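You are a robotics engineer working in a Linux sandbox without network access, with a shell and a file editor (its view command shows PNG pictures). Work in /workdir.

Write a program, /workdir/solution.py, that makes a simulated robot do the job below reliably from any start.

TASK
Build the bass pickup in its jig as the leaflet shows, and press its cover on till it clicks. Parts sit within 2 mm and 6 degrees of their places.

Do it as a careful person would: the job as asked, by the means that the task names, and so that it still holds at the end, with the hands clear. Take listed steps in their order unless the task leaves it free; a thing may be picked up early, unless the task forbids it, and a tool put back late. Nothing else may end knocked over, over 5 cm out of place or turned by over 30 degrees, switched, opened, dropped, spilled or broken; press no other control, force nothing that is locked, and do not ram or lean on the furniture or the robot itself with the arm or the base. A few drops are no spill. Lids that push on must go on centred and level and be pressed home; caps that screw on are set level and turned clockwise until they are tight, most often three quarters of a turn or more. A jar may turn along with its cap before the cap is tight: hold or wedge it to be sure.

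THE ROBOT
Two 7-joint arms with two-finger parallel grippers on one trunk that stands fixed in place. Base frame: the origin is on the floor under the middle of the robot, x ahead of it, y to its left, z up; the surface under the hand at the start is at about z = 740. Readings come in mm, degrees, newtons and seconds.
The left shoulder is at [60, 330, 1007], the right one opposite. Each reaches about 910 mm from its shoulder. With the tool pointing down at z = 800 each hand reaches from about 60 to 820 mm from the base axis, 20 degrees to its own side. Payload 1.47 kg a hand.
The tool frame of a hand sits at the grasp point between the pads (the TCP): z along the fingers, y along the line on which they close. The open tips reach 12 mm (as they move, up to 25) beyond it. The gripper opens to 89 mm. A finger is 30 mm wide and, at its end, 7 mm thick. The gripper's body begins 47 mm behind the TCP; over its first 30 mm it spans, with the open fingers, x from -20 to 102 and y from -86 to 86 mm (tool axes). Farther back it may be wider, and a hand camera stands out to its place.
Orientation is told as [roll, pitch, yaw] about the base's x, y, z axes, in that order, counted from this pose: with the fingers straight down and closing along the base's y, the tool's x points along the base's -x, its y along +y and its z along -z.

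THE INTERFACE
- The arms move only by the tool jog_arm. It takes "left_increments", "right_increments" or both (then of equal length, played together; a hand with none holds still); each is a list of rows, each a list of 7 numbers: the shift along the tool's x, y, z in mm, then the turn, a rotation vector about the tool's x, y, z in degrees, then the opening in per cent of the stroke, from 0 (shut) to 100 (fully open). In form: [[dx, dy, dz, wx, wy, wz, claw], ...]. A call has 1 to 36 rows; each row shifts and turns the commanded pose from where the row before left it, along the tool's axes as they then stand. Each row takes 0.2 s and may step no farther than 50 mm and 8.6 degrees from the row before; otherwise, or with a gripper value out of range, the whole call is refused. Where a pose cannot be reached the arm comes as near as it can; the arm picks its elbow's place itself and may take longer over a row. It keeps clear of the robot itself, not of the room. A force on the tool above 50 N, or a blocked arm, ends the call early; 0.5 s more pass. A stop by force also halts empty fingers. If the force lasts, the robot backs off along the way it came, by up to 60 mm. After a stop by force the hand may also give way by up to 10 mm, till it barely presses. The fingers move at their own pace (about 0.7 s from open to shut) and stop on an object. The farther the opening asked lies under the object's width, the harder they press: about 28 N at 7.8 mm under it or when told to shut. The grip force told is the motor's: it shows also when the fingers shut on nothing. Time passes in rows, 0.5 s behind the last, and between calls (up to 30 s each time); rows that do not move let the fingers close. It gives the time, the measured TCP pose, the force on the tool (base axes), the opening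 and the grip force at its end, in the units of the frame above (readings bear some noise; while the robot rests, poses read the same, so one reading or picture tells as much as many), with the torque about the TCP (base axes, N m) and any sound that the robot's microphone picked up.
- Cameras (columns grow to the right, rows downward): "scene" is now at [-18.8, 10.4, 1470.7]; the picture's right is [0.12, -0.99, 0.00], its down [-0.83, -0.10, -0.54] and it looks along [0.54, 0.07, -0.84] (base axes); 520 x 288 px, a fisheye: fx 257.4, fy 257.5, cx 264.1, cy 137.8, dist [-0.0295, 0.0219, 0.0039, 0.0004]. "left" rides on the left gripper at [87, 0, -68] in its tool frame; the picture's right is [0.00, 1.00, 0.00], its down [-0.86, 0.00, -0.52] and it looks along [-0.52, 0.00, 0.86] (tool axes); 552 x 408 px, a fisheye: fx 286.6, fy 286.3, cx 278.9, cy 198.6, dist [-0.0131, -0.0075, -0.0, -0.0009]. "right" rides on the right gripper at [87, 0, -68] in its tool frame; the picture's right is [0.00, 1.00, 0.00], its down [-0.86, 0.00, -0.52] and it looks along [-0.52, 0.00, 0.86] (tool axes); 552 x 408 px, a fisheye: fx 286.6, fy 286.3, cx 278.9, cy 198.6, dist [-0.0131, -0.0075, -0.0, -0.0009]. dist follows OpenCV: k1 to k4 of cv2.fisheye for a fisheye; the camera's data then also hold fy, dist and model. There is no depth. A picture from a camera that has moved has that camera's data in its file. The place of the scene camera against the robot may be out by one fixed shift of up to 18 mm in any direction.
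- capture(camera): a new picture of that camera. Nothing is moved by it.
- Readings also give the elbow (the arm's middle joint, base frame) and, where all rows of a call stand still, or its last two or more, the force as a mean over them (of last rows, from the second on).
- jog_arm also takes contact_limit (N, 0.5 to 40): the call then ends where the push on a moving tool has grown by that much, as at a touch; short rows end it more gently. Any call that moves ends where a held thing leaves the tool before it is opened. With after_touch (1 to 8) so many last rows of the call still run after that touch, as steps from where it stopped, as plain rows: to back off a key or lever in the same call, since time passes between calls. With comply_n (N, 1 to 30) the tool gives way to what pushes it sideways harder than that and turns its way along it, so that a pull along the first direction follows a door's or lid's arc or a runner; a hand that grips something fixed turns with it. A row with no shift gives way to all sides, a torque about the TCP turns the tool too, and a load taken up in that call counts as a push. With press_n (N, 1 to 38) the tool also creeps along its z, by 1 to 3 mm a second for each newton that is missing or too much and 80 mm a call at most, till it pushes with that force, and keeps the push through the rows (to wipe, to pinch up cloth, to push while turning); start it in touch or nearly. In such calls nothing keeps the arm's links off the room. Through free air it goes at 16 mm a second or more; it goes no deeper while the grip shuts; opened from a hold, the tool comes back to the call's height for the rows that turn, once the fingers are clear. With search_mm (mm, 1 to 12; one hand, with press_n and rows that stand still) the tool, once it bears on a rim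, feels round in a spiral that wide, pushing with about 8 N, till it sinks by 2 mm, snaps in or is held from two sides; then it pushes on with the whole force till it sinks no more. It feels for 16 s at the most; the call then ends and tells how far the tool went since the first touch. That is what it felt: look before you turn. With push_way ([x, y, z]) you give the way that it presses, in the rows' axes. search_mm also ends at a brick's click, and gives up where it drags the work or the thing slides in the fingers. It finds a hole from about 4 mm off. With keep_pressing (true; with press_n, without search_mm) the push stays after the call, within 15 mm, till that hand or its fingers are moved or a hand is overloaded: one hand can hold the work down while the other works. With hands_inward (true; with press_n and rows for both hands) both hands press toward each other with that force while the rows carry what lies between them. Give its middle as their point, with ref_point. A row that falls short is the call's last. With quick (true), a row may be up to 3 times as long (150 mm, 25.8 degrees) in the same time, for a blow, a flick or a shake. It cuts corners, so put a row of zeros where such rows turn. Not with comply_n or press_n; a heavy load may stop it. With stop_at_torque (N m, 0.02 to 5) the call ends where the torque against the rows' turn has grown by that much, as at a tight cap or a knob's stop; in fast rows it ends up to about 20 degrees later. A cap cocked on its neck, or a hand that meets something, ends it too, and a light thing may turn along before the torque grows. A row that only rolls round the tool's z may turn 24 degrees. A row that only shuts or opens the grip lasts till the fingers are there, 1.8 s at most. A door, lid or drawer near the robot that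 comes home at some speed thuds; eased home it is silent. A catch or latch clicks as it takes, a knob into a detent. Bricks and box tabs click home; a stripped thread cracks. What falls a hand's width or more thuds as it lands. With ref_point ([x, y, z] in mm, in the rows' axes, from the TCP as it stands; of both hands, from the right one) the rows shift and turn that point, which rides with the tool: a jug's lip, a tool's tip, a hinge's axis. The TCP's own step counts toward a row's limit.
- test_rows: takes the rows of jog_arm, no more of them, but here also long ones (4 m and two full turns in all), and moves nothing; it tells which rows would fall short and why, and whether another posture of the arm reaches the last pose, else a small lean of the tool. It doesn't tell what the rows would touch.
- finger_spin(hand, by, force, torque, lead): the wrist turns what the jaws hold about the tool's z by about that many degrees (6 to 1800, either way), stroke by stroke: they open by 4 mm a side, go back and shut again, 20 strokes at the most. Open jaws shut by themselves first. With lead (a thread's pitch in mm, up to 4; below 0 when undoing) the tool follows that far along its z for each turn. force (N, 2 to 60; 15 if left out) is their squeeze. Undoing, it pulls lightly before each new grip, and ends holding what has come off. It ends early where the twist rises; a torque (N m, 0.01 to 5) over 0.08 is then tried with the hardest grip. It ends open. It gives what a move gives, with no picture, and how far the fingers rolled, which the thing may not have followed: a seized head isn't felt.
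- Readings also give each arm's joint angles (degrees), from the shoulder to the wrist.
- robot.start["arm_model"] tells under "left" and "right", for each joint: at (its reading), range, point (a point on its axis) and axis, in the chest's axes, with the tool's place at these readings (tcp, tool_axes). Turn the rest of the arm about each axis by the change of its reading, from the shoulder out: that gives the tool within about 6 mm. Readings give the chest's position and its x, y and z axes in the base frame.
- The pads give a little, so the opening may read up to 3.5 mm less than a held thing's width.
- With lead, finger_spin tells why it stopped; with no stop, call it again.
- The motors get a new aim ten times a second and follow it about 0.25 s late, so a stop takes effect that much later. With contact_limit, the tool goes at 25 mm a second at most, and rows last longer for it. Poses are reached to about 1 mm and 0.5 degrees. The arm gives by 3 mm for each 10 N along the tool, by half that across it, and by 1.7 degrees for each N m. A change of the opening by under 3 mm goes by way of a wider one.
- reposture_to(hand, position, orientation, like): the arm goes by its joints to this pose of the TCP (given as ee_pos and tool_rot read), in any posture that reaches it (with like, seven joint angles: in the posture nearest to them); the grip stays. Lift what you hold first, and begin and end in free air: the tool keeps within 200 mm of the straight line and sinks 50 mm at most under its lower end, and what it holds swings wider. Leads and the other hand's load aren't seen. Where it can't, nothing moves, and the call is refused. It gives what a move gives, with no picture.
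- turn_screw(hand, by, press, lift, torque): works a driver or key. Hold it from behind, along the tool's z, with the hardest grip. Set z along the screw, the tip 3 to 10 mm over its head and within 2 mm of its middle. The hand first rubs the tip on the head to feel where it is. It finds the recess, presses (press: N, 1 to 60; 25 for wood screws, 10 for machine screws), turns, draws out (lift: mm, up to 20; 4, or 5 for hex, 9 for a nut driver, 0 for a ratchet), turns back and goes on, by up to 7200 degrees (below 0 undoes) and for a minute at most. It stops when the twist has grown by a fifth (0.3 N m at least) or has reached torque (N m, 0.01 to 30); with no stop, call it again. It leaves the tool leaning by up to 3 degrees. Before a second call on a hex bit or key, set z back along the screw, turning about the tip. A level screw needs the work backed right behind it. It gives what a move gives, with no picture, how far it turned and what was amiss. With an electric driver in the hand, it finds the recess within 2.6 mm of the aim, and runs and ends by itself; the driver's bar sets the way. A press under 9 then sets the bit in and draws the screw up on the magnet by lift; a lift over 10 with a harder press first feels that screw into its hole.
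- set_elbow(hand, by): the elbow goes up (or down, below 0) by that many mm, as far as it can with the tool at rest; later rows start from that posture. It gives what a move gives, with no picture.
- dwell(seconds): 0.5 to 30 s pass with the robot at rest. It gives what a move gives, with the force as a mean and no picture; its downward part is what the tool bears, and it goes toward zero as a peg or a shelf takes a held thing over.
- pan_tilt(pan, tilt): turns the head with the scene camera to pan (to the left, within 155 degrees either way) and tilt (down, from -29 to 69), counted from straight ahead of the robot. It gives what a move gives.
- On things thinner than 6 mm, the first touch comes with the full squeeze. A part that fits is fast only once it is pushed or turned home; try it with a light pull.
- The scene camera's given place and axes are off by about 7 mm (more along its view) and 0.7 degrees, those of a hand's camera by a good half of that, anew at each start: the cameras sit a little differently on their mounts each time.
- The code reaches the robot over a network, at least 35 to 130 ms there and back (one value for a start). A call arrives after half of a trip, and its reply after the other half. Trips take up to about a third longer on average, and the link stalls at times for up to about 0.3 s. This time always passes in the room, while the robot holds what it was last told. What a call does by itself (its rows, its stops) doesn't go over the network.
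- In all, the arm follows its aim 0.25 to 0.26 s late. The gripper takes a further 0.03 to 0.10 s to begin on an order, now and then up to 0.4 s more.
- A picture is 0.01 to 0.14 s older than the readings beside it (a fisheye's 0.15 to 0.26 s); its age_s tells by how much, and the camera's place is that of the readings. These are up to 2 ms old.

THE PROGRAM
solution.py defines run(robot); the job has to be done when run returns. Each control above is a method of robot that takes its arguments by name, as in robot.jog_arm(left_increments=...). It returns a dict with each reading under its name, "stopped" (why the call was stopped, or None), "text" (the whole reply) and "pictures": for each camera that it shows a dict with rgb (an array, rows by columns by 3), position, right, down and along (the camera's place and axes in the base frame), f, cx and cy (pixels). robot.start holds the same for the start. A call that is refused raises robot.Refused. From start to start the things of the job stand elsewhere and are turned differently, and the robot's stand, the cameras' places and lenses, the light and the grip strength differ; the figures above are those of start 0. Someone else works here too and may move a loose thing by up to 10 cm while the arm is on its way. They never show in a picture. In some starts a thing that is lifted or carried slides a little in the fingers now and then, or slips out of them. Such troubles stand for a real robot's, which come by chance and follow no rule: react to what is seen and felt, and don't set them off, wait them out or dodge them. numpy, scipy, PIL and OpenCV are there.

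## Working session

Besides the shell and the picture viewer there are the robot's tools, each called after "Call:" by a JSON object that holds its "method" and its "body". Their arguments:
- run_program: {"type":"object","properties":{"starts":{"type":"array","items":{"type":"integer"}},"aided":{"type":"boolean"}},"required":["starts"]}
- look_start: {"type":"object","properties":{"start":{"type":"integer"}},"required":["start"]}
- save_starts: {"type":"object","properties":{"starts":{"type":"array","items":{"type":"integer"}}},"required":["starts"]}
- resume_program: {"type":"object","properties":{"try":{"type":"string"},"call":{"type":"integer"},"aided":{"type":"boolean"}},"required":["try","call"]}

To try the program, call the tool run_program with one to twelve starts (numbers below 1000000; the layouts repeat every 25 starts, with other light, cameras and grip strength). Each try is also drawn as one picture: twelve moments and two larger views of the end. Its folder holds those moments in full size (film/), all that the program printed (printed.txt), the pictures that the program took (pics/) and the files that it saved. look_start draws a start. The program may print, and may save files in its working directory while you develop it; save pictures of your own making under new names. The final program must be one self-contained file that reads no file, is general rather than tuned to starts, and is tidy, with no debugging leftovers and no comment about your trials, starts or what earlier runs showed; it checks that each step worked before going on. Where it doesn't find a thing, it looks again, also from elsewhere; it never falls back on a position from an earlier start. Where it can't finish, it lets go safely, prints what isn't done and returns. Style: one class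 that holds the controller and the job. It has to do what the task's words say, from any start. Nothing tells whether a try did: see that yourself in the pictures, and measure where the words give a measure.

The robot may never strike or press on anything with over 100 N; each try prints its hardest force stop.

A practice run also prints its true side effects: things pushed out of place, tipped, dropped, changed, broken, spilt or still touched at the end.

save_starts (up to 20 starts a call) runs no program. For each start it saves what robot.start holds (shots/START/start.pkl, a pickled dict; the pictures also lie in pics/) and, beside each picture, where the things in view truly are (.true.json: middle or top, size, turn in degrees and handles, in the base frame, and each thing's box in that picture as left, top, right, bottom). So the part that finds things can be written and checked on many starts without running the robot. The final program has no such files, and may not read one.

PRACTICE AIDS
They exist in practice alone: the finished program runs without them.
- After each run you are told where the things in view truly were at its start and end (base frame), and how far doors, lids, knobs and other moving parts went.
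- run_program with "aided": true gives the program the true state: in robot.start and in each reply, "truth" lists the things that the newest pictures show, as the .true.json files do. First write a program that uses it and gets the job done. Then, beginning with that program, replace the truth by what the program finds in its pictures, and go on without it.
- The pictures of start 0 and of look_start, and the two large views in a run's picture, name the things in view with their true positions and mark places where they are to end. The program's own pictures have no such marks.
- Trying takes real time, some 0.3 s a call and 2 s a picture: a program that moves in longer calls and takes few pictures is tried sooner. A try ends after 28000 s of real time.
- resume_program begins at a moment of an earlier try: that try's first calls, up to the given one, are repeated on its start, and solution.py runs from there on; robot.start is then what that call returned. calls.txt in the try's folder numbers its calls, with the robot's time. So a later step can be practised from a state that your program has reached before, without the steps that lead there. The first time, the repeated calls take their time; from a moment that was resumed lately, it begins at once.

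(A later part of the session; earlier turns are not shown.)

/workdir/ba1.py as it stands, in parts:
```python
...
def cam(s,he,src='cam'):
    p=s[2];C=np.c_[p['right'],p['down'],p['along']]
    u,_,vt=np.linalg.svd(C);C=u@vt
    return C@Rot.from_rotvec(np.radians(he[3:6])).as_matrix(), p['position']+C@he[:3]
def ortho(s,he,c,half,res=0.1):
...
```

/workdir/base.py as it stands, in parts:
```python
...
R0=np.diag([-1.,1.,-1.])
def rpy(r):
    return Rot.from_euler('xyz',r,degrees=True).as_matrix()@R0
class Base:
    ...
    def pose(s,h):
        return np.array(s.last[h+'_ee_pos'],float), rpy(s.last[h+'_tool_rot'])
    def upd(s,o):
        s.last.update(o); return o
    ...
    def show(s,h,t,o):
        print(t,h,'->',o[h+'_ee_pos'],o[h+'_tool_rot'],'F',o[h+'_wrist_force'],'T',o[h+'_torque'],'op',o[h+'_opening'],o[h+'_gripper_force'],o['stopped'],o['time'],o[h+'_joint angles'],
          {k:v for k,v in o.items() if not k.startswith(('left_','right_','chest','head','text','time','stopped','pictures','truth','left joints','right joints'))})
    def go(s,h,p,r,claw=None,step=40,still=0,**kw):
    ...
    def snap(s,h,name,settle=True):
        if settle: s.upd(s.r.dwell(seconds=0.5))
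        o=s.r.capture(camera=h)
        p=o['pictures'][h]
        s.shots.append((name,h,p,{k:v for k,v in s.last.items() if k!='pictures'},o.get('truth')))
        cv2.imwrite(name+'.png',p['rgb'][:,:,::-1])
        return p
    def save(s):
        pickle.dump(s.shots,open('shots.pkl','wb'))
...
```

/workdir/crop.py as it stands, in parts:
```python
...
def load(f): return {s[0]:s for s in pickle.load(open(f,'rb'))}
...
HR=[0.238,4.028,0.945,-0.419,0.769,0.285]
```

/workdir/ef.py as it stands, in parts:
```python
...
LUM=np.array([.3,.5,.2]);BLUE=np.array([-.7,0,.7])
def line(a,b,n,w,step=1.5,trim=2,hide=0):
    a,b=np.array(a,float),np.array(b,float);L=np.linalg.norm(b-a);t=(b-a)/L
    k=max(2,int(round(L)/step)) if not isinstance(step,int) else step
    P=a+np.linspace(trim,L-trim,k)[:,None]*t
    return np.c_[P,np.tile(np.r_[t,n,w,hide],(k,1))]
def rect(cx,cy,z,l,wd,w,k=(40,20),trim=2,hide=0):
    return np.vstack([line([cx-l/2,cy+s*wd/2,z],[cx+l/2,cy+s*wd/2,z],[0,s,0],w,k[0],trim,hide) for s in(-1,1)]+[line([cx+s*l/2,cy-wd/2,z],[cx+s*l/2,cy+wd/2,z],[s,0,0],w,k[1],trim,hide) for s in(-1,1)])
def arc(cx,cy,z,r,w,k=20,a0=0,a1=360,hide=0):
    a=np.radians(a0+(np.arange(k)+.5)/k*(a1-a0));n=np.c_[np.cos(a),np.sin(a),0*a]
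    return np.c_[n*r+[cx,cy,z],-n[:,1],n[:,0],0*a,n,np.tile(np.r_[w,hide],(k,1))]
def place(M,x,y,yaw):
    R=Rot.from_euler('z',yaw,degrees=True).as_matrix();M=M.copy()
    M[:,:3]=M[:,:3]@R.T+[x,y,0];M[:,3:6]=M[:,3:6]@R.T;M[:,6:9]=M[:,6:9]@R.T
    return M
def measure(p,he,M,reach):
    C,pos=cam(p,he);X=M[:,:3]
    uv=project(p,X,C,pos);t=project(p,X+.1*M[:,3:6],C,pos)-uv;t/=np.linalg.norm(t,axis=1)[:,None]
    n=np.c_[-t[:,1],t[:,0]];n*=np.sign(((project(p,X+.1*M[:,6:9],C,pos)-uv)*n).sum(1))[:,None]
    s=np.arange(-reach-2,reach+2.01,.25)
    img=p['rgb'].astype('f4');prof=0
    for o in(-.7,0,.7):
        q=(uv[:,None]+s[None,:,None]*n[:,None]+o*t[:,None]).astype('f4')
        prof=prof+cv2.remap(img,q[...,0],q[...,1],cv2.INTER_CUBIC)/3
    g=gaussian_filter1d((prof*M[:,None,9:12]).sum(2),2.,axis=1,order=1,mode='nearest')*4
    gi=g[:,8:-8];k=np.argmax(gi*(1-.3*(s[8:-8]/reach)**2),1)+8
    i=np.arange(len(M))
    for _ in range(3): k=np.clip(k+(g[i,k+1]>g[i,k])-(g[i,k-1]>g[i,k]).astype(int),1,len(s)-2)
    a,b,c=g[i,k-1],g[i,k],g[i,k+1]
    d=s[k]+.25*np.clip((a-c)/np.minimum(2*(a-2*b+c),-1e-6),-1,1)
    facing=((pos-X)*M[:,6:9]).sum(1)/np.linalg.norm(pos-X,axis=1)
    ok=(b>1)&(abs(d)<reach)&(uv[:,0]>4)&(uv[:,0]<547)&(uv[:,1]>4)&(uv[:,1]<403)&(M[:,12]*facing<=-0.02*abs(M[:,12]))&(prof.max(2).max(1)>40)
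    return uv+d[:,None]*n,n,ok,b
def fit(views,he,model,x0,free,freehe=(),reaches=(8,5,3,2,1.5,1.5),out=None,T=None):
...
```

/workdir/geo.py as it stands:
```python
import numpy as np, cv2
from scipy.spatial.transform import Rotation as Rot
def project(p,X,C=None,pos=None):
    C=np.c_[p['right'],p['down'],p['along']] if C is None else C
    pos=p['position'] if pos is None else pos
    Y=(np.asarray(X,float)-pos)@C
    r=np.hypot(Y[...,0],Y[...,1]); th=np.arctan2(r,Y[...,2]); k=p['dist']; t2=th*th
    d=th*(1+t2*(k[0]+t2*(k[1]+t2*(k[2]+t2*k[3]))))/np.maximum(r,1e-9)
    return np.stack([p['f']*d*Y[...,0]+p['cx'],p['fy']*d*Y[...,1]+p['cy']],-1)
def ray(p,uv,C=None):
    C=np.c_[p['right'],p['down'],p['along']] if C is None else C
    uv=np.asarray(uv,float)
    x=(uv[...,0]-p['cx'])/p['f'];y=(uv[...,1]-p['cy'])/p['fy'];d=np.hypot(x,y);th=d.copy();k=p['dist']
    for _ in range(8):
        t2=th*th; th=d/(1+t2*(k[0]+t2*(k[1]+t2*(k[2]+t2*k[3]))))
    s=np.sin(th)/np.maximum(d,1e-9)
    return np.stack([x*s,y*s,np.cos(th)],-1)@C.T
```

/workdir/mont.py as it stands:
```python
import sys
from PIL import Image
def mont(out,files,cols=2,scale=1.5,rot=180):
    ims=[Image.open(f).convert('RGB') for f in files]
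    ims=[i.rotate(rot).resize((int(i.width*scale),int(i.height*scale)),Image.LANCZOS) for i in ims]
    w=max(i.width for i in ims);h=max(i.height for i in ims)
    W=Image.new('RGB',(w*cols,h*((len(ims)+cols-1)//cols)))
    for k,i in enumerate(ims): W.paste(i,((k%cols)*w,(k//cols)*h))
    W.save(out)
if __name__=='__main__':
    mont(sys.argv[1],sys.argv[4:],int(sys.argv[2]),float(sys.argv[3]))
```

View /workdir/v/m.png

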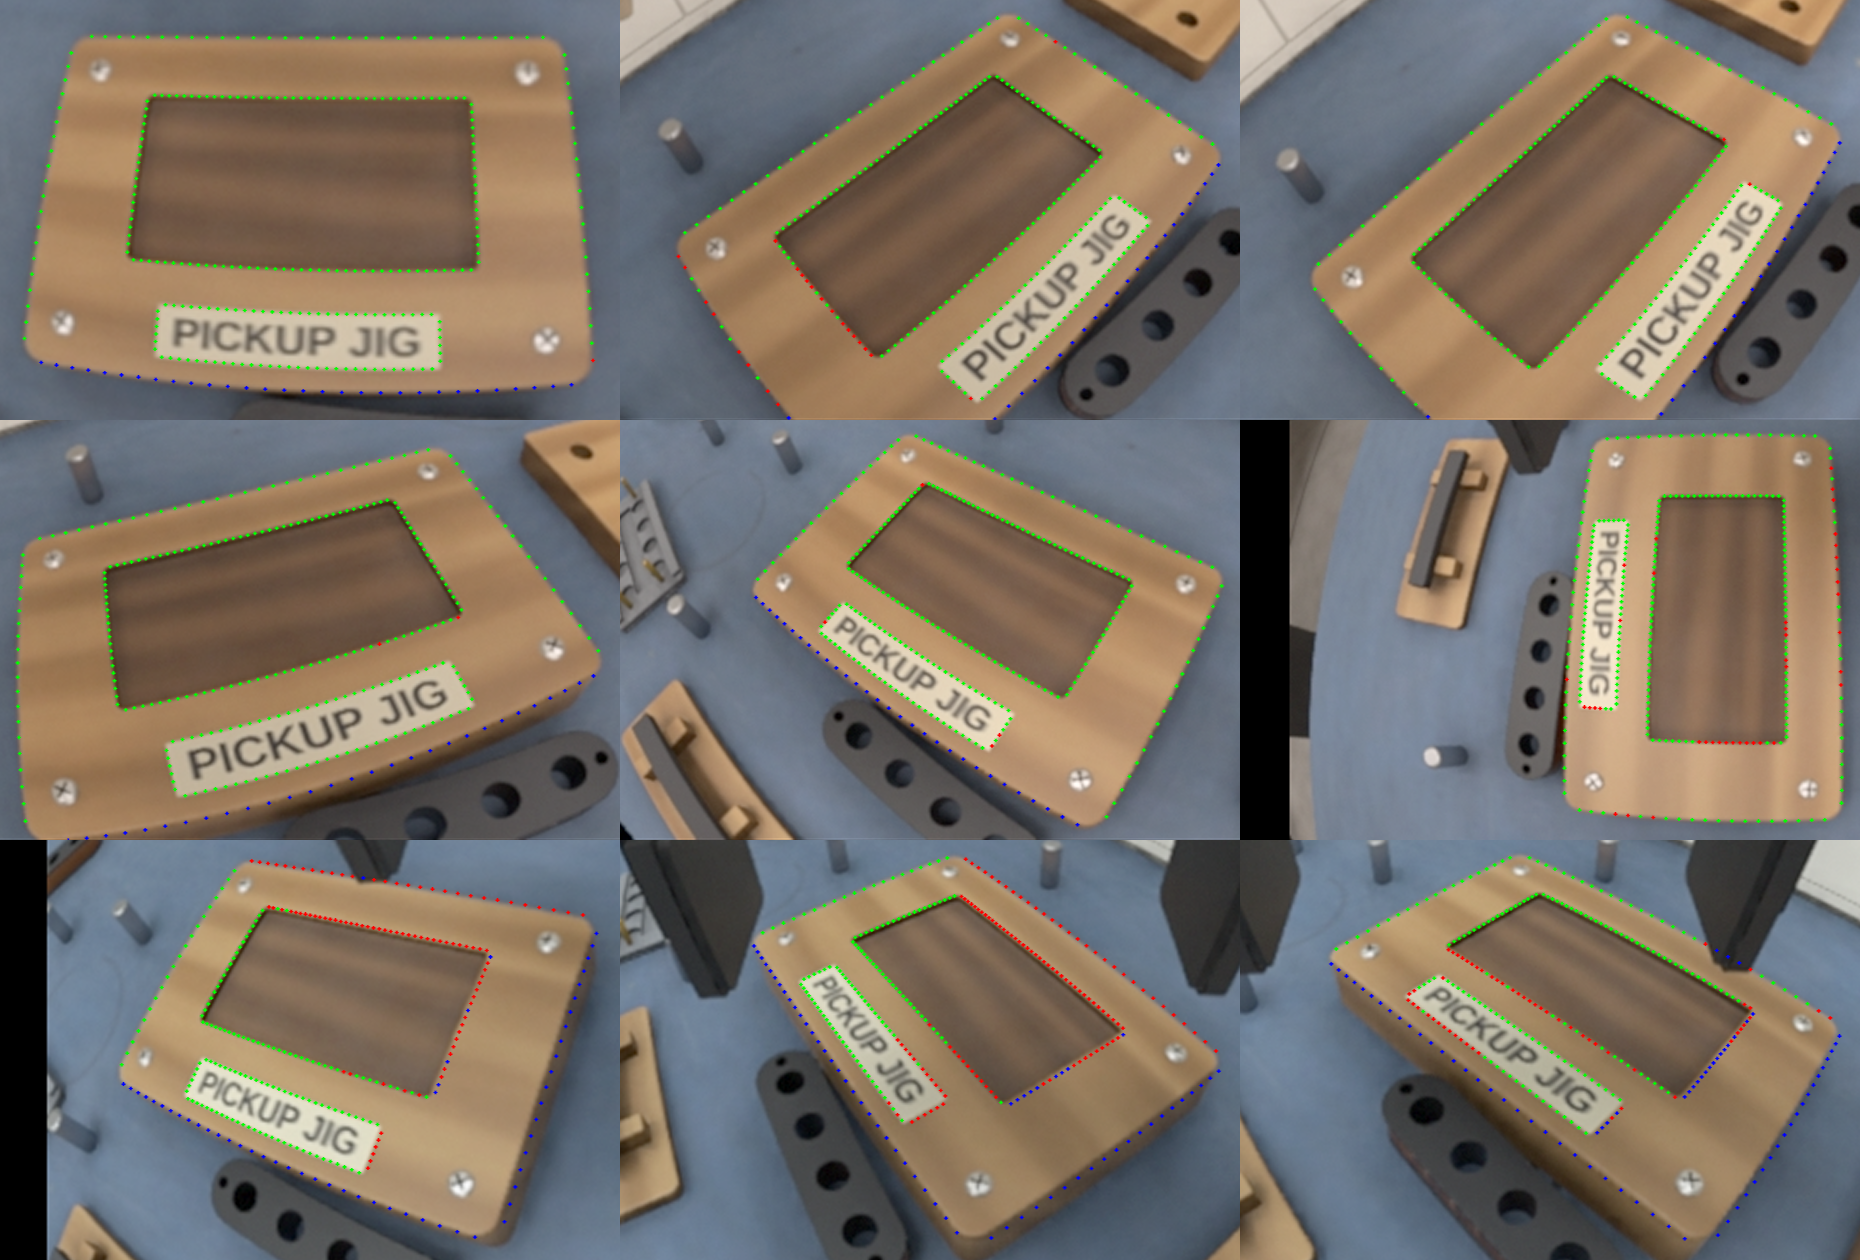

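```bash
cd /workdir; cat > m2.py <<'E'
from ef import *
from base import rpy
S=load('runs/006_start0/shots.pkl');S3=load('runs/003_start0/shots.pkl')
def jig(x,pos):
    M=np.vstack([rect(0,0,x['z'],x['L'],x['W'],LUM),rect(0,x['ly'],x['z']+x['lz'],x['lL'],x['lW'],[0,-.3,-.7],(30,6)),rect(0,x['oy'],x['z']+x['oz'],x['oL'],x['oW'],BLUE,(30,20),6,1)])
    return place(M,x['x'],x['y'],x['yaw'])
x0=dict(x=675,y=60,yaw=-90,z=762,L=92.8,W=48.8,ly=-43,lz=0.3,lL=72,lW=14,oy=-6,oL=150,oW=100,oz=-.5)
he={'right':HR,'left':[-3.26, -2.85,  1.39, -0.06,  0.11, -0.02]}
VL=[S['l%d'%i] for i in range(6)]
x,he=fit(VL,he,jig,x0,['x','y','z','yaw'],['left'],reaches=(5,3,2,1.5))
x,he=fit(VL,he,jig,x,['x','y','z','yaw','L','W','ly','lz','lL','lW','oy','oW','oz'],['left'],reaches=(2,1.5))
for n in ['l%d'%i for i in range(6)]+['s%d'%i for i in range(6)]:
    s=S[n];h=s[1];R=rpy(s[3][h+'_tool_rot'])
    print(n,np.array(s[3][h+'_ee_pos'])+R@[86.7,0,-67.7]-s[2]['position'],end=' ')
    fit([S[n]],he,jig,x,['x','y','z','yaw'],reaches=(4,2,1.5))
E
time python3 m2.py
```

```text
{'x': 675.86, 'y': 59.69, 'z': 761.57, 'yaw': -90.16} {'left': array([-2.87, -3.4 ,  2.91, -0.13, -0.05,  0.22])} mad 0.137 1596
{'x': 675.8, 'y': 59.66, 'z': 761.61, 'yaw': -89.97, 'L': 92.9, 'W': 48.82, 'ly': -43.03, 'lz': 0.47, 'lL': 72.2, 'lW': 14.2, 'oy': -6.07, 'oW': 100.17, 'oz': -0.55} {'left': array([-3.06, -3.14,  2.82, -0.07,  0.04,  0.06])} mad 0.121 1605
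l0 [-1.   0.5 -0.5] {'x': 675.74, 'y': 59.64, 'z': 761.81, 'yaw': -89.98} {} mad 0.096 266
l1 [-0.97  0.74 -0.47] {'x': 675.74, 'y': 59.44, 'z': 761.53, 'yaw': -89.98} {} mad 0.05 259
l2 [-0.99  0.67 -0.57] {'x': 675.9, 'y': 59.68, 'z': 761.48, 'yaw': -89.96} {} mad 0.057 257
l3 [-1.01  0.5  -0.38] {'x': 675.9, 'y': 59.73, 'z': 761.52, 'yaw': -89.95} {} mad 0.087 266
l4 [-1.01  0.41 -0.19] {'x': 675.79, 'y': 59.65, 'z': 761.52, 'yaw': -89.94} {} mad 0.068 266
l5 [-0.48 -0.03 -0.67] {'x': 675.85, 'y': 59.7, 'z': 761.88, 'yaw': -90.01} {} mad 0.124 296
s0 [0.16 0.15 0.2 ] {'x': 674.65, 'y': 60.5, 'z': 761.86, 'yaw': -89.97} {} mad 0.05 238
s1 [-0.06  0.34  0.21] {'x': 675.76, 'y': 59.66, 'z': 761.59, 'yaw': -90.72} {} mad 0.045 8
s2 [ 0.08  0.2  -0.06] {'x': 674.68, 'y': 59.61, 'z': 762.03, 'yaw': -90.02} {} mad 0.061 207
s3 [-0.32  0.35  0.24] {'x': 674.94, 'y': 60.04, 'z': 761.67, 'yaw': -90.01} {} mad 0.074 246
s4 [-0.03  0.13  0.21] {'x': 674.77, 'y': 60.05, 'z': 761.59, 'yaw': -90.01} {} mad 0.072 246
s5 [-0.05  0.18  0.31] {'x': 675.0, 'y': 60.16, 'z': 761.69, 'yaw': -90.0} {} mad 0.1 250
real	0m10.280s
user	0m12.265s
sys	0m0.183s
```

```bash
cd /workdir; for w in 0 0.5 0.75 1; do sed -e "s|return C@Rot.from_rotvec(np.radians(he\[3:6\])).as_matrix(), p\['position'\]+C@he\[:3\]|return C@Rot.from_rotvec(np.radians(he[3:6])).as_matrix(), p['position']*(1-$w)+$w*(np.array(s[3]['right_ee_pos'])+C@(np.array([[0,1,0],[-.856,0,-.517],[-.517,0,.856]])@[86.7,0,-67.7]))+C@he[:3]|" ba1.py > ba2.py; echo w=$w; python3 ba2.py | sed -n '3p;11p;12p'; done
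```

```text
w=0
112 [ 0.238  4.028  0.945 -0.419  0.769  0.285] 0.1816806293840264
 [ 501.311 -183.848  759.01 ]] [ 530.986 -175.792  758.89 ] 9.895055297188886
[19.051 19.018 19.013 19.029 19.015 18.991] [23.021 23.021 23.011 23.033]
w=0.5
112 [-0.047  3.942  1.097 -0.46   0.838  0.299] 0.09622638201322449
 [ 501.444 -183.767  759.101]] [ 531.078 -175.712  759.025] 9.882501539857703
[19.021 18.994 18.982 19.001 18.998 18.969] [22.998 22.998 22.989 23.011]
w=0.75
112 [-0.158  3.901  1.171 -0.481  0.866  0.304] 0.10128664839739612
 [ 501.52  -183.725  759.133]] [ 531.133 -175.671  759.085] 9.879924154030984
[19.004 18.983 18.97  18.984 18.988 18.961] [22.981 22.987 22.978 23.002]
w=1
112 [-0.274  3.86   1.238 -0.503  0.894  0.311] 0.139922647490387
 [ 501.59  -183.684  759.178]] [ 531.184 -175.63   759.154] 9.876379896509912
[18.991 18.967 18.96  18.977 18.975 18.949] [22.971 22.976 22.964 22.996]
```

```bash
cd /workdir; cat >> ef.py <<'E'
HL=[-3.06,-3.14,2.82,-0.07,0.04,0.06]
def post(cx,cy,z0,z1,r,w,pos,k=8):
    d=np.array([pos[0]-cx,pos[1]-cy,0]);d/=np.linalg.norm(d);n=np.array([-d[1],d[0],0])
    return np.vstack([line(np.array([cx,cy,z0])+s*r*n,np.array([cx,cy,z1])+s*r*n,s*n,w,k,0) for s in(-1,1)])
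def local(pos,x):
    return Rot.from_euler('z',-x['yaw'],degrees=True).apply(pos-[x['x'],x['y'],0])
E
cat > m3.py <<'E'
from ef import *
S=load('runs/006_start0/shots.pkl');S3=load('runs/003_start0/shots.pkl')
he={'right':HR,'left':HL}
def plate(x,pos):
    q=local(pos,x)
    M=[arc(i*19,j*23,x['z'],x['r'],LUM) for i in(-1.5,-.5,.5,1.5) for j in(-.5,.5)]
    M+=[rect(0,0,x['z'],x['cL'],x['cW'],LUM,(30,6),1.5)]
    M+=[post(i*x['px'],j*x['py'],x['z']+3,757,x['pr'],BLUE,q) for i in(-1,1) for j in(-1,1)]
    M+=[line([-42,s*x['ro'],x['rz']],[42,s*x['ro'],x['rz']],[0,s,0],[-1,0,.3],30,0,1) for s in(-1,1)]
    M+=[line([-42,s*x['ri'],x['rz']],[42,s*x['ri'],x['rz']],[0,s,0],LUM,30,0,0) for s in(-1,1)]
    M+=[line([s*x['e'],-15,x['z']],[s*x['e'],15,x['z']],[s,0,0],[-1,0,.3],15,0,1) for s in(-1,1)]
    return place(np.vstack(M),x['x'],x['y'],x['yaw'])
x0=dict(x=588.8,y=238.6,yaw=-102,z=745,r=5,cL=69,cW=11.6,px=39,py=11.5,pr=1.5,ro=24,ri=18,rz=748,e=46)
V=[S['l%d'%i] for i in (6,7,8,9,10,14)]+[S3['d%d'%i] for i in (0,1,2,3,4)]
x,he=fit(V,he,plate,x0,['x','y','z','yaw'],reaches=(5,3,2))
x,he=fit(V,he,plate,x,list(x0),reaches=(3,2,1.5),out='v/m.png')
def coil(x,pos):
    M=[arc(i*19,0,x['z'],x['r'],LUM) for i in(-1.5,-.5,.5,1.5)]+[arc(i*x['px'],0,x['z'],x['pr'],LUM,12) for i in(-1,1)]
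    w=[0,0,1]
    M+=[line([-32,s*x['w'],x['z']],[32,s*x['w'],x['z']],[0,s,0],w,30,0,1) for s in(-1,1)]+[arc(s*(x['e']-x['w']),0,x['z'],x['w'],w,16,-90*s,180-90*s,1) for s in(-1,1)]
    return place(np.vstack(M),x['x'],x['y'],x['yaw'])
x0=dict(x=603.8,y=35.6,yaw=-95,z=753,r=5,px=39,pr=1.8,w=11,e=43)
x,he=fit([S['l%d'%i] for i in range(6)],he,coil,x0,['x','y','z','yaw'],reaches=(5,3,2))
x,he=fit([S['l%d'%i] for i in range(6)],he,coil,x,list(x0),reaches=(2,1.5))
x0.update(x=603,y=36)
V=[S['s%d'%i] for i in (3,4,5,6)]+[S3['c4'],S3['c5']]
x,he=fit(V,he,coil,x0,['x','y','z','yaw'],reaches=(5,3,2))
x,he=fit(V,he,coil,x,list(x0),reaches=(2,1.5),out='v/m2.png')
x0.update(x=699.8,y=321.6,yaw=147)
x,he=fit([S['l15']],he,coil,x0,['x','y','z','yaw'],reaches=(5,3,2))
x,he=fit([S['l15']],he,coil,x,['x','y','z','yaw','r','px','pr','w','e'],reaches=(2,1.5))
def cover(x,pos):
    M=[arc(i*19,j*23,x['z'],x['r'],LUM) for i in(-1.5,-.5,.5,1.5) for j in(-.5,.5)]
    M+=[rect(0,0,x['oz'],x['L'],x['W'],-LUM,(30,16),6,1)]
    return place(np.vstack(M),x['x'],x['y'],x['yaw'])
x0=dict(x=531,y=-176,yaw=173,z=759.5,oz=760,r=5,L=97,W=53)
x,he=fit([S['r%d'%i] for i in range(14)],he,cover,x0,list(x0),reaches=(3,2,1.5))
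def bar(x,pos):
    return place(rect(0,0,x['z'],x['L'],x['W'],[1,0,0],(30,6),1.5,1),x['x'],x['y'],x['yaw'])
x0=dict(x=541,y=103,yaw=-96,z=760,L=68,W=11)
x,he=fit([S['s6'],S['s5'],S3['c2'],S3['c3'],S3['c4'],S3['c5']],he,bar,x0,list(x0),reaches=(3,2,1.5))
E
time python3 m3.py
```

```text
{'x': 589.16, 'y': 237.92, 'z': 744.8, 'yaw': -102.1} {} mad 0.67 3746
{'x': 589.16, 'y': 237.93, 'yaw': -102.12, 'z': 744.49, 'r': 5.32, 'cL': 69.41, 'cW': 11.82, 'px': 38.6, 'py': 11.54, 'pr': 1.35, 'ro': 23.99, 'ri': 18.51, 'rz': 746.61, 'e': 46.14} {} mad 0.337 3462
{'x': 603.43, 'y': 35.24, 'z': 752.31, 'yaw': -95.32} {} mad 0.322 835
{'x': 603.46, 'y': 35.25, 'yaw': -95.37, 'z': 752.69, 'r': 4.77, 'px': 38.44, 'pr': 1.73, 'w': 11.04, 'e': 42.71} {} mad 0.167 832
{'x': 602.46, 'y': 35.72, 'z': 752.4, 'yaw': -95.61} {} mad 0.343 536
{'x': 602.41, 'y': 35.62, 'yaw': -95.59, 'z': 752.79, 'r': 4.78, 'px': 38.44, 'pr': 1.82, 'w': 10.97, 'e': 42.67} {} mad 0.176 521
{'x': 700.11, 'y': 321.23, 'z': 751.94, 'yaw': 147.32} {} mad 0.156 162
{'x': 699.98, 'y': 321.01, 'z': 752.6, 'yaw': 147.35, 'r': 4.88, 'px': 38.61, 'pr': 1.84, 'w': 10.92, 'e': 42.82} {} mad 0.088 167
{'x': 530.99, 'y': -175.8, 'yaw': 173.19, 'z': 758.94, 'oz': 758.8, 'r': 4.89, 'L': 97.61, 'W': 53.57} {} mad 0.164 3128
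{'x': 541.0, 'y': 103.01, 'yaw': -96.62, 'z': 760.06, 'L': 67.33, 'W': 10.47} {} mad 0.217 192
real	0m49.857s
user	0m53.388s
sys	0m0.360s
```

View /workdir/v/m.png

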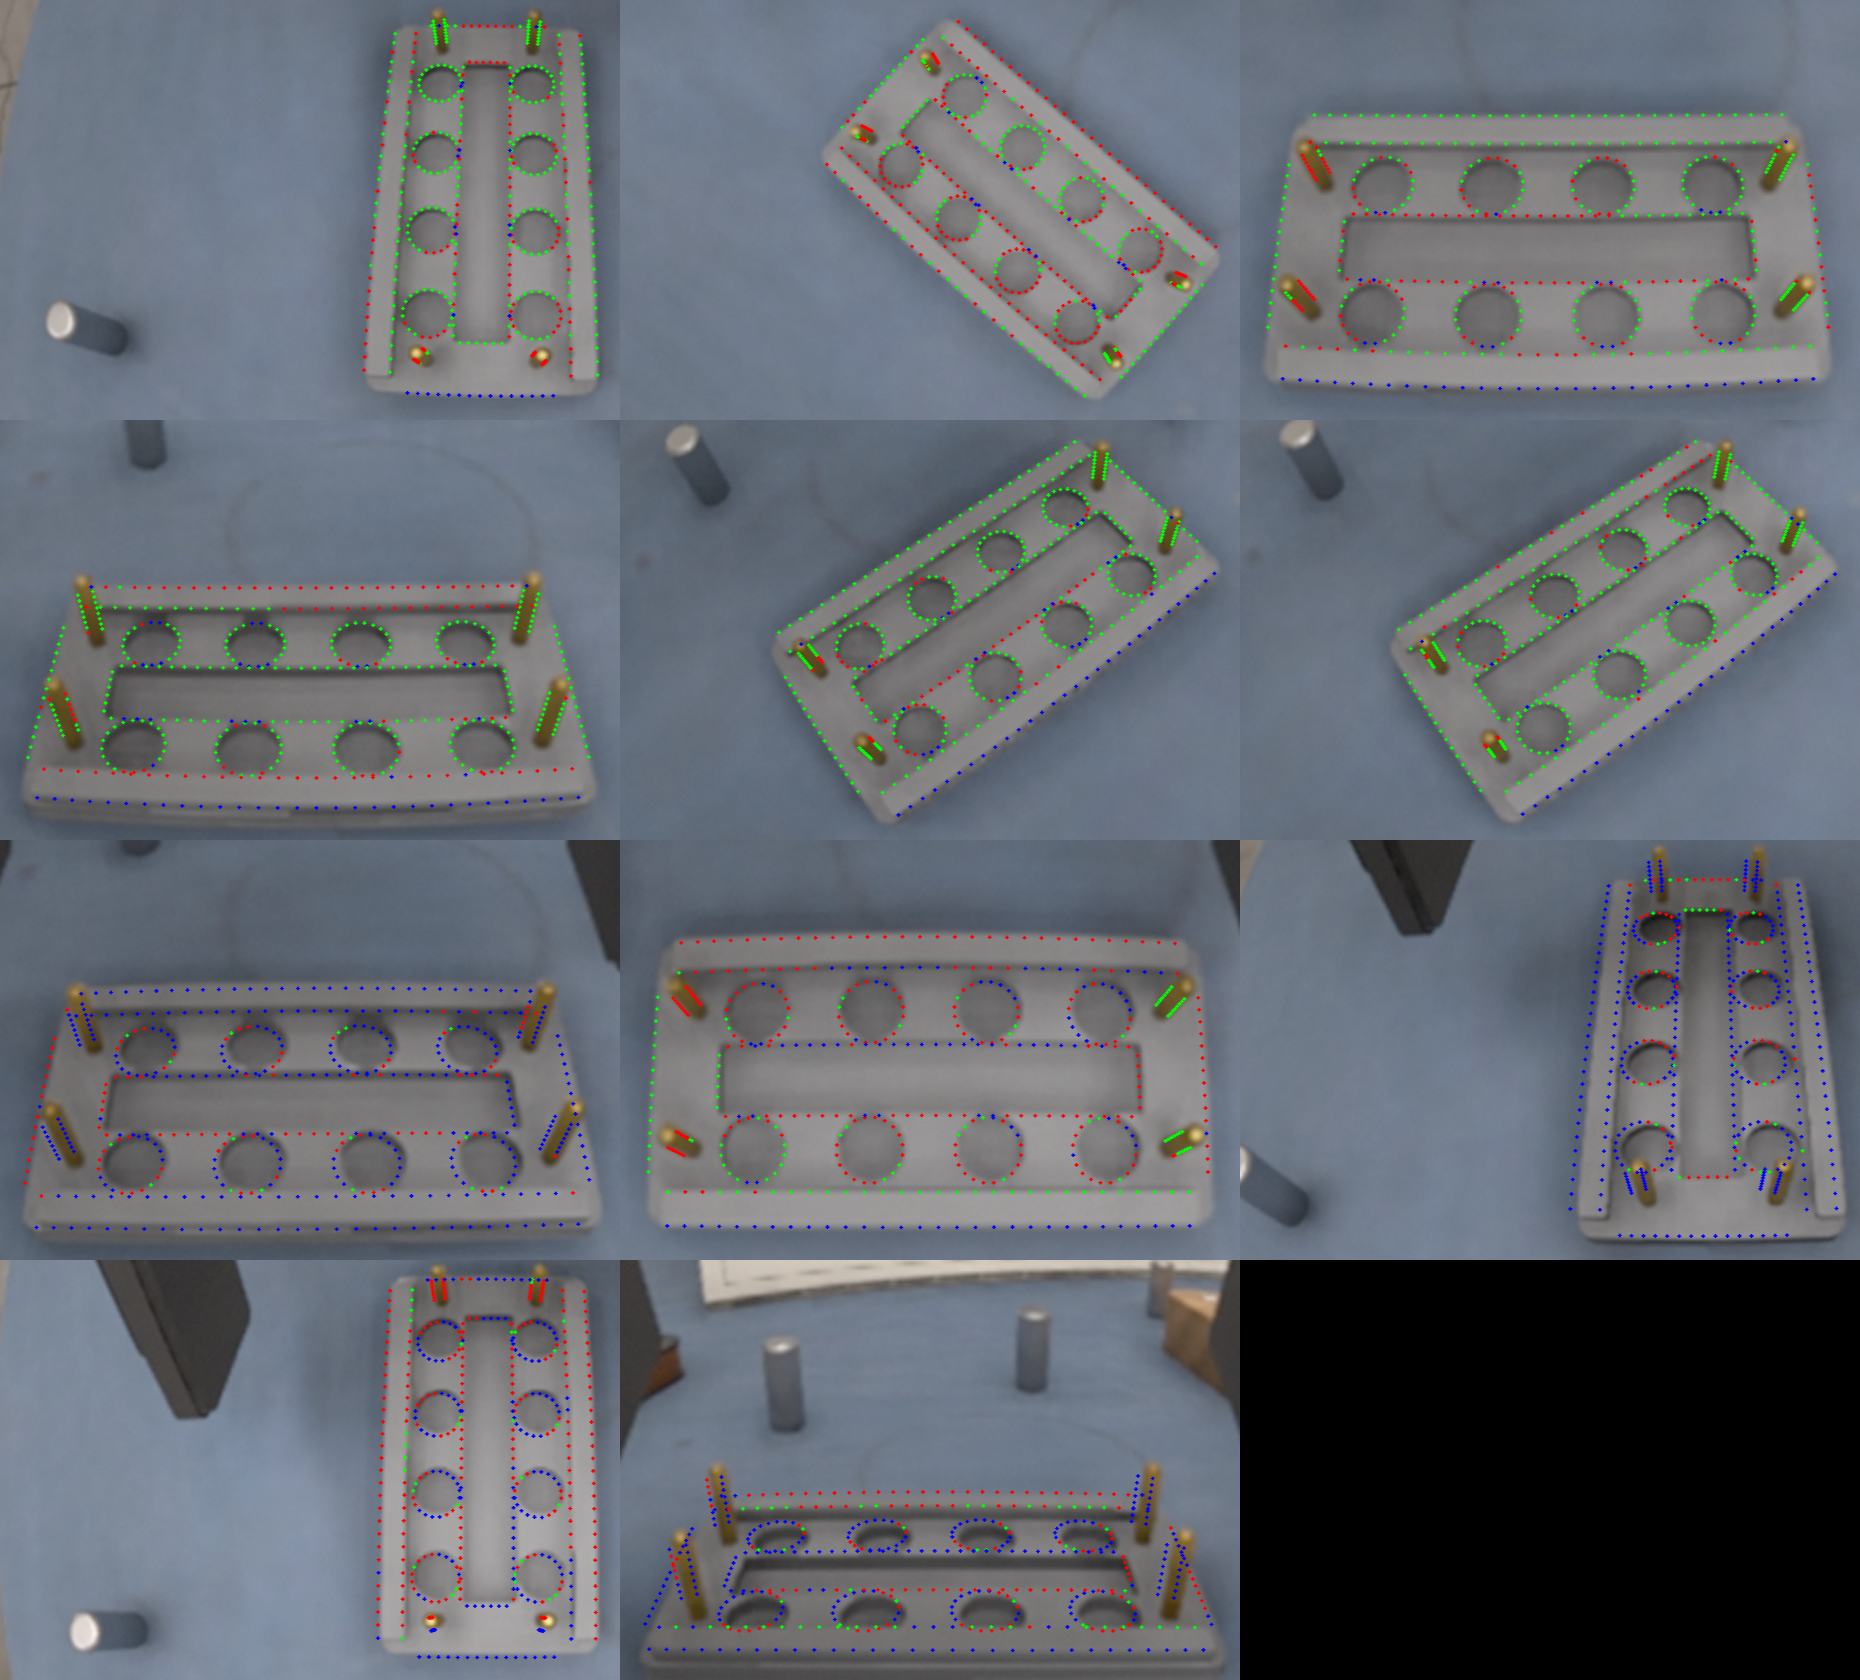

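```bash
cd /workdir; sed -i "s|img=p\['rgb'\].astype('f4');prof=0|img=(255*(p['rgb']/255.)**GAM[0]).astype('f4');prof=0|; s|ok=(b>1)|ok=(b>GAM[1])|; s|(prof.max(2).max(1)>40)|(prof.max(2).max(1)>255*(40/255)**GAM[0])|; s|^LUM=|GAM=[1.,1.];LUM=|" ef.py
cat > m4.py <<'E'
from ef import *
S=load('runs/006_start0/shots.pkl')
he={'right':HR,'left':HL}
src=open('m3.py').read()
import re
for name in ('plate','coil','cover'):
    exec(re.search(r'def %s\(.*?\n    return .*?\n'%name,src,re.S).group(0))
for g in (1.,2.2):
    GAM[:]=g,1/g**2
    print('gamma',g)
    for i in (5,6,7,9,13):
        x0=dict(x=531,y=-176,yaw=173,z=759.,oz=759,r=5,L=97,W=53)
        fit([S['r%d'%i]],he,cover,x0,['x','y','z','yaw','r','L','W'],reaches=(3,2,1.5))
    for n in ('l15',):
        fit([S[n]],he,coil,dict(x=699.8,y=321.6,yaw=147,z=753,r=5,px=38.5,pr=1.8,w=11,e=43),['x','y','z','yaw','r','px','pr','w','e'],reaches=(3,2,1.5))
    x0=dict(x=589.1,y=238,yaw=-102,z=744.7,r=5.3,cL=69.4,cW=11.8,px=38.5,py=11.5,pr=1.4,ro=24,ri=18.5,rz=747,e=46)
    x,he=fit([S['l%d'%i] for i in (6,7,8,9,10,14)],he,plate,x0,list(x0),reaches=(2,1.5))
E
time python3 m4.py
```

```text
gamma 1.0
{'x': 530.9, 'y': -175.81, 'z': 759.01, 'yaw': 173.22, 'r': 4.97, 'L': 97.45, 'W': 53.39} {} mad 0.072 229
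{'x': 531.13, 'y': -175.61, 'z': 759.38, 'yaw': 173.23, 'r': 4.97, 'L': 97.56, 'W': 53.57} {} mad 0.084 229
{'x': 531.09, 'y': -175.73, 'z': 759.19, 'yaw': 173.16, 'r': 4.86, 'L': 97.49, 'W': 53.51} {} mad 0.085 229
{'x': 531.1, 'y': -175.72, 'z': 758.57, 'yaw': 173.24, 'r': 4.75, 'L': 97.18, 'W': 53.63} {} mad 0.048 213
{'x': 530.86, 'y': -175.91, 'z': 759.12, 'yaw': 173.22, 'r': 4.52, 'L': 97.82, 'W': 53.6} {} mad 0.096 221
{'x': 699.98, 'y': 321.01, 'z': 752.6, 'yaw': 147.35, 'r': 4.88, 'px': 38.61, 'pr': 1.84, 'w': 10.92, 'e': 42.82} {} mad 0.091 167
{'x': 589.03, 'y': 237.98, 'yaw': -102.03, 'z': 744.57, 'r': 5.33, 'cL': 69.28, 'cW': 11.91, 'px': 38.59, 'py': 11.53, 'pr': 1.32, 'ro': 23.85, 'ri': 18.45, 'rz': 747.2, 'e': 46.09} {} mad 0.242 2424
gamma 2.2
{'x': 530.89, 'y': -175.8, 'z': 759.12, 'yaw': 173.24, 'r': 5.3, 'L': 97.05, 'W': 52.93} {} mad 0.056 229
{'x': 531.12, 'y': -175.63, 'z': 759.4, 'yaw': 173.23, 'r': 5.3, 'L': 97.2, 'W': 53.09} {} mad 0.071 229
{'x': 531.07, 'y': -175.75, 'z': 759.19, 'yaw': 173.14, 'r': 5.3, 'L': 97.0, 'W': 52.95} {} mad 0.076 229
{'x': 531.06, 'y': -175.71, 'z': 758.68, 'yaw': 173.23, 'r': 5.29, 'L': 96.56, 'W': 52.97} {} mad 0.044 213
{'x': 530.81, 'y': -175.9, 'z': 759.22, 'yaw': 173.22, 'r': 5.21, 'L': 97.2, 'W': 52.93} {} mad 0.09 213
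{'x': 699.93, 'y': 320.98, 'z': 752.9, 'yaw': 147.38, 'r': 5.05, 'px': 38.52, 'pr': 2.14, 'w': 10.96, 'e': 42.83} {} mad 0.088 167
{'x': 589.01, 'y': 237.97, 'yaw': -102.03, 'z': 744.68, 'r': 5.41, 'cL': 69.48, 'cW': 12.03, 'px': 38.6, 'py': 11.51, 'pr': 2.05, 'ro': 23.62, 'ri': 18.51, 'rz': 747.33, 'e': 45.94} {} mad 0.244 2407
real	0m19.906s
user	0m22.191s
sys	0m0.442s
```

```bash
cd /workdir; cat >> base.py <<'E'
    def fk(s,h,q):
        m=s.r.start['arm_model'][h];R=np.eye(3);t=np.zeros(3);A=[];P=[]
        for a,p,d in zip(np.array(m['axis']),np.array(m['point']),np.radians(np.array(q)-m['at'])):
            A.append(R@a);P.append(R@p+t);Q=Rot.from_rotvec(a*d).as_matrix();t=t+R@(p-Q@p);R=R@Q
        c=np.array(s.r.start['chest position'])
        return R@m['tcp']+t+c,R@np.array(m['tool_axes']).T,np.array(A),np.array(P)+c
    def ik(s,h,p,R):
        sg=1 if h=='right' else -1
        az=np.degrees(np.arctan2(p[1]+330*sg,p[0]-60));yaw=np.degrees(np.arctan2(-R[1,0],-R[0,0]))
        q=np.array([sg*az,30,0,100,0,60,(sg*(az-yaw))%360-180.])
        for i in range(40):
            p1,R1,A,P=s.fk(h,q)
            e=np.r_[(p-p1)/300,Rot.from_matrix(R@R1.T).as_rotvec()]
            J=np.r_[np.cross(A,p1-P).T/300,A.T];J[:,2]=0
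            q+=np.degrees(np.clip(np.linalg.solve(J.T@J+1e-3*np.eye(7),J.T@e),-.3,.3))
        return q,np.linalg.norm(p-p1)
    def swing(s,h,p,r):
        R=rpy(r) if np.ndim(r)==1 else r
        q,e=s.ik(h,np.array(p,float),R)
        o=s.upd(s.r.reposture_to(hand=h,position=[float(v) for v in p],orientation=[float(v) for v in Rot.from_matrix(R@R0).as_euler('xyz',degrees=True)],like=[float(v) for v in q]))
        s.cmd[h]=s.pose(h);s.show(h,'swing %s %.1f'%(q,e),o)
E
cat base.py > solution.py; cat >> solution.py <<'E'
def run(robot):
    b=Base(robot)
    b.swing('left',[400,400,1000],[0,0,180])
    b.swing('right',[400,-300,1000],[0,0,180])
    h='right'
    for p,r in [([550,-200,900],[0,0,180]),([550,-200,820],[0,0,180]),([550,-200,900],[0,0,-90]),([680,-10,850],[0,0,-90]),([680,-10,810],[0,0,-90]),([500,-100,900],[0,0,-150]),([450,-300,900],[0,0,120]),([450,-300,820],[0,0,60]),([450,-300,900],[0,0,170]),([660,60,860],[0,20,-130]),([500,-150,900],[0,0,-130])]:
        b.go(h,p,r)
    b.swing('right',[450,-100,950],[0,0,-90])
    # left gripper seen by the right camera
    b.swing('left',[450,110,950],[0,0,90])
    b.go('left',[450,110,950],[0,0,90],claw=15,still=4)
    b.swing('right',[450,-110,980],[0,-50,90])
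    b.snap('right','g0')
    b.go('right',[450,-40,960],[0,-50,90]);b.snap('right','g1')
    b.go('right',[450,-110,980],[0,-50,90])
    b.go('left',[450,110,950],[0,0,180]);b.snap('right','g2')
    b.go('right',[450,-10,960],[0,-50,90]);b.snap('right','g3')
    b.go('right',[450,-110,980],[0,-50,90])
    b.go('left',[450,110,950],[0,0,270]);b.go('right',[450,-10,960],[0,-50,90]);b.snap('right','g4')
    b.go('left',[450,110,950],[0,0,270],claw=60,still=4);b.snap('right','g5')
    for c in (0,10,25,55,100):
        b.go('left',[450,110,950],[0,0,270],claw=c,still=5);b.snap('left','f%d'%c)
    b.save()
E
```

```text
(no output)
```

Call:
{"method": "run_program", "body": {"starts": [0], "aided": true}}

```text
start 0: the program crashed; ended at 36 s after 15 calls; force stops 0; side effects: none; picture: runs/007_start0/film.png
truly, at the start (base frame, mm): pickup baseplate middle [588.0, 239.0, 750.0], turned -102.0 degrees; ferrite bar middle [541.0, 103.0, 757.0], turned -96.0 degrees; wound coil middle [603.0, 36.0, 746.0], turned -95.0 degrees; wound coil middle [699.0, 322.0, 746.0], turned 147.0 degrees; pole piece middle [491.0, 215.0, 752.0], turned 129.0 degrees; pole piece middle [683.0, 192.0, 752.0], turned 156.0 degrees; pole piece middle [575.0, -75.0, 752.0], turned 37.0 degrees; pole piece middle [759.0, 116.0, 752.0], turned -86.0 degrees; pole piece middle [503.0, -90.0, 752.0], turned 81.0 degrees; pole piece middle [670.0, 261.0, 752.0], turned 5.0 degrees; pole piece middle [558.0, -3.0, 752.0], turned 38.0 degrees; pole piece middle [592.0, 159.0, 752.0], turned 64.0 degrees; pickup cover middle [531.0, -176.0, 750.0], turned 173.0 degrees; magnet rest middle [541.0, 103.0, 747.0], turned -96.0 degrees; pole holder middle [685.0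, -130.0, 747.0], turned -90.0 degrees
truly, at the end (base frame, mm): pickup baseplate middle [588.0, 239.0, 750.0], turned -102.0 degrees; ferrite bar middle [541.0, 103.0, 757.0], turned -96.0 degrees; wound coil middle [603.0, 36.0, 746.0], turned -95.0 degrees; wound coil middle [699.0, 322.0, 746.0], turned 147.0 degrees; pole piece middle [491.0, 215.0, 752.0], turned 129.0 degrees; pole piece middle [683.0, 192.0, 752.0], turned 156.0 degrees; pole piece middle [575.0, -75.0, 752.0], turned 37.0 degrees; pole piece middle [759.0, 116.0, 752.0], turned -86.0 degrees; pole piece middle [503.0, -90.0, 752.0], turned 81.0 degrees; pole piece middle [670.0, 261.0, 752.0], turned 5.0 degrees; pole piece middle [558.0, -3.0, 752.0], turned 38.0 degrees; pole piece middle [592.0, 159.0, 752.0], turned 64.0 degrees; pickup cover middle [531.0, -176.0, 750.0], turned 173.0 degrees; magnet rest middle [541.0, 103.0, 747.0], turned -96.0 degrees; pole holder middle [685.0, -130.0, 747.0], turned -90.0 degrees
9, -14.9, 73.7, -56.8] {}
go [680 -10 810] right -> [679.7, -9.9, 806.9] [-0.1, 0.2, -89.8] F [0.9, 0.3, 0.9] T [0.01, 0.01, -0.01] op 88.8 0.0 None 17.6 [18.8, 59.0, 16.7, 55.1, -15.2, 67.6, -56.7] {}
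go [ 500 -100  900] right -> [498.6, -97.4, 901.1] [0.0, 0.1, -149.9] F [0.7, 1.2, 0.3] T [-0.03, -0.05, -0.03] op 88.8 0.1 None 20.0 [16.7, 9.3, 11.7, 117.2, -2.4, 53.7, -0.5] {}
go [ 450 -300  900] right -> [451.2, -301.4, 899.2] [0.1, 0.0, 120.1] F [-0.7, -0.9, -1.5] T [0.04, 0.01, -0.01] op 88.8 0.1 None 23.2 [3.7, -9.5, 0.5, 139.1, 0.1, 50.5, 64.0] {}
go [ 450 -300  820] right -> [450.7, -301.6, 820.4] [-0.1, 0.0, 59.9] F [-0.2, 0.7, -0.6] T [0.04, 0.0, 0.01] op 88.8 0.0 None 25.6 [0.5, 0.0, 3.7, 144.3, -0.1, 35.7, 124.4] {}
go [ 450 -300  900] right -> [450.9, -301.1, 900.5] [0.1, 0.2, 170.3] F [0.5, 0.4, -0.3] T [0.04, 0.01, -0.01] op 88.8 0.1 None 29.4 [5.5, -9.9, -1.2, 139.3, -0.5, 50.4, 14.4] {}
go [660  60 860] right -> [664.3, 58.8, 859.3] [0.0, 19.7, -130.2] F [-0.2, 0.2, 0.2] T [0.0, 0.03, 0.0] op 88.8 0.0 None 32.1 [22.0, 43.4, 12.9, 79.9, -3.6, 38.8, -17.5] {}
go [ 500 -150  900] right -> [496.1, -151.5, 899.3] [0.2, 0.2, -129.9] F [-1.0, 0.6, 0.2] T [0.03, 0.0, -0.01] op 88.8 0.1 None 34.1 [10.7, 4.8, 11.8, 123.2, -1.3, 51.8, -26.8] {}
swing [ 30.54  -2.11   0.   122.27  -0.    59.84 -59.46] 0.0 right -> [449.5, -99.7, 950.0] [0.0, 0.0, -89.7] F [0.2, 0.4, 0.6] T [0.07, 0.0, 0.01] op 88.8 0.1 None 35.5 [14.1, -2.3, 16.3, 122.3, 0.7, 59.9, -60.3] {}
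Traceback (most recent call last):
  File "solution.py", line 86, in run
    b.swing('left',[450,110,950],[0,0,90])
    ~~~~~~~^^^^^^^^^^^^^^^^^^^^^^^^^^^^^^^
  File "solution.py", line 75, in swing
    o=s.upd(s.r.reposture_to(hand=h,position=[float(v) for v in p],orientation=[float(v) for v in Rot.from_matrix(R@R0).as_euler('xyz',degrees=True)],like=[float(v) for v in q]))
            ~~~~~~~~~~~~~~~~^^^^^^^^^^^^^^^^^^^^^^^^^^^^^^^^^^^^^^^^^^^^^^^^^^^^^^^^^^^^^^^^^^^^^^^^^^^^^^^^^^^^^^^^^^^^^^^^^^^^^^^^^^^^^^^^^^^^^^^^^^^^^^^^^^^^^^^^^^^^^^^^^^^^^
Refused: it found no way there; nothing moved
```

```bash
cd /workdir; cat runs/007_start0/printed.txt | sed -E 's/ F .* op / op /' | cut -c1-260; python3 mont.py v/m.png 3 1.15 runs/007_start0/g?.png
```

```text
swing [-11.64 -25.11   0.   135.7   -0.    69.4  -11.64] 0.0 left -> [399.8, 400.1, 999.5] [0.2, 0.0, -179.9] op 89.0 0.1 None 3.5 [-11.2, -25.1, -0.5, 135.7, 0.0, 69.4, -11.6] {}
swing [  5.05 -26.31   0.   136.63  -0.    69.68   5.06] 0.0 right -> [399.7, -299.9, 999.4] [-0.2, 0.0, -179.9] op 88.8 0.2 None 7.3 [3.4, -26.3, 1.3, 136.7, 0.8, 69.6, 4.2] {}
go [ 550 -200  900] right -> [550.4, -200.1, 902.1] [0.4, 0.1, 179.7] op 88.8 0.1 None 9.0 [7.8, 11.1, 7.6, 114.4, -2.3, 54.6, 16.9] {}
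go [ 550 -200  820] right -> [550.2, -201.5, 822.5] [0.4, 0.2, 179.7] op 88.8 0.0 None 10.2 [8.2, 18.4, 6.9, 119.1, -3.8, 42.6, 17.9] {}
go [ 550 -200  900] right -> [550.1, -200.4, 900.9] [0.1, -0.3, -90.2] op 88.8 0.1 None 13.4 [-2.8, 11.5, 18.7, 114.8, -4.9, 54.3, -71.4] {}
go [680 -10 850] right -> [682.0, -12.7, 852.3] [0.1, -0.3, -90.4] op 88.8 0.1 None 15.9 [19.3, 57.1, 16.7, 50.9, -14.9, 73.7, -56.8] {}
go [680 -10 810] right -> [679.7, -9.9, 806.9] [-0.1, 0.2, -89.8] op 88.8 0.0 None 17.6 [18.8, 59.0, 16.7, 55.1, -15.2, 67.6, -56.7] {}
go [ 500 -100  900] right -> [498.6, -97.4, 901.1] [0.0, 0.1, -149.9] op 88.8 0.1 None 20.0 [16.7, 9.3, 11.7, 117.2, -2.4, 53.7, -0.5] {}
go [ 450 -300  900] right -> [451.2, -301.4, 899.2] [0.1, 0.0, 120.1] op 88.8 0.1 None 23.2 [3.7, -9.5, 0.5, 139.1, 0.1, 50.5, 64.0] {}
go [ 450 -300  820] right -> [450.7, -301.6, 820.4] [-0.1, 0.0, 59.9] op 88.8 0.0 None 25.6 [0.5, 0.0, 3.7, 144.3, -0.1, 35.7, 124.4] {}
go [ 450 -300  900] right -> [450.9, -301.1, 900.5] [0.1, 0.2, 170.3] op 88.8 0.1 None 29.4 [5.5, -9.9, -1.2, 139.3, -0.5, 50.4, 14.4] {}
go [660  60 860] right -> [664.3, 58.8, 859.3] [0.0, 19.7, -130.2] op 88.8 0.0 None 32.1 [22.0, 43.4, 12.9, 79.9, -3.6, 38.8, -17.5] {}
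go [ 500 -150  900] right -> [496.1, -151.5, 899.3] [0.2, 0.2, -129.9] op 88.8 0.1 None 34.1 [10.7, 4.8, 11.8, 123.2, -1.3, 51.8, -26.8] {}
swing [ 30.54  -2.11   0.   122.27  -0.    59.84 -59.46] 0.0 right -> [449.5, -99.7, 950.0] [0.0, 0.0, -89.7] op 88.8 0.1 None 35.5 [14.1, -2.3, 16.3, 122.3, 0.7, 59.9, -60.3] {}
Traceback (most recent call last):
  File "solution.py", line 86, in run
    b.swing('left',[450,110,950],[0,0,90])
    ~~~~~~~^^^^^^^^^^^^^^^^^^^^^^^^^^^^^^^
  File "solution.py", line 75, in swing
    o=s.upd(s.r.reposture_to(hand=h,position=[float(v) for v in p],orientation=[float(v) for v in Rot.from_matrix(R@R0).as_euler('xyz',degrees=True)],like=[float(v) for v in q]))
            ~~~~~~~~~~~~~~~~^^^^^^^^^^^^^^^^^^^^^^^^^^^^^^^^^^^^^^^^^^^^^^^^^^^^^^^^^^^^^^^^^^^^^^^^^^^^^^^^^^^^^^^^^^^^^^^^^^^^^^^^^^^^^^^^^^^^^^^^^^^^^^^^^^^^^^^^^^^^^^^^^^^^^
Refused: it found no way there; nothing movedTraceback (most recent call last):
  File "/workdir/mont.py", line 11, in <module>
    mont(sys.argv[1],sys.argv[4:],int(sys.argv[2]),float(sys.argv[3]))
    ~~~~^^^^^^^^^^^^^^^^^^^^^^^^^^^^^^^^^^^^^^^^^^^^^^^^^^^^^^^^^^^^^^
  File "/workdir/mont.py", line 4, in mont
    ims=[Image.open(f).convert('RGB') for f in files]
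         ~~~~~~~~~~^^^
    fp = builtins.open(filename, "rb")
FileNotFoundError: [Errno 2] No such file or directory: 'runs/007_start0/g?.png'
```

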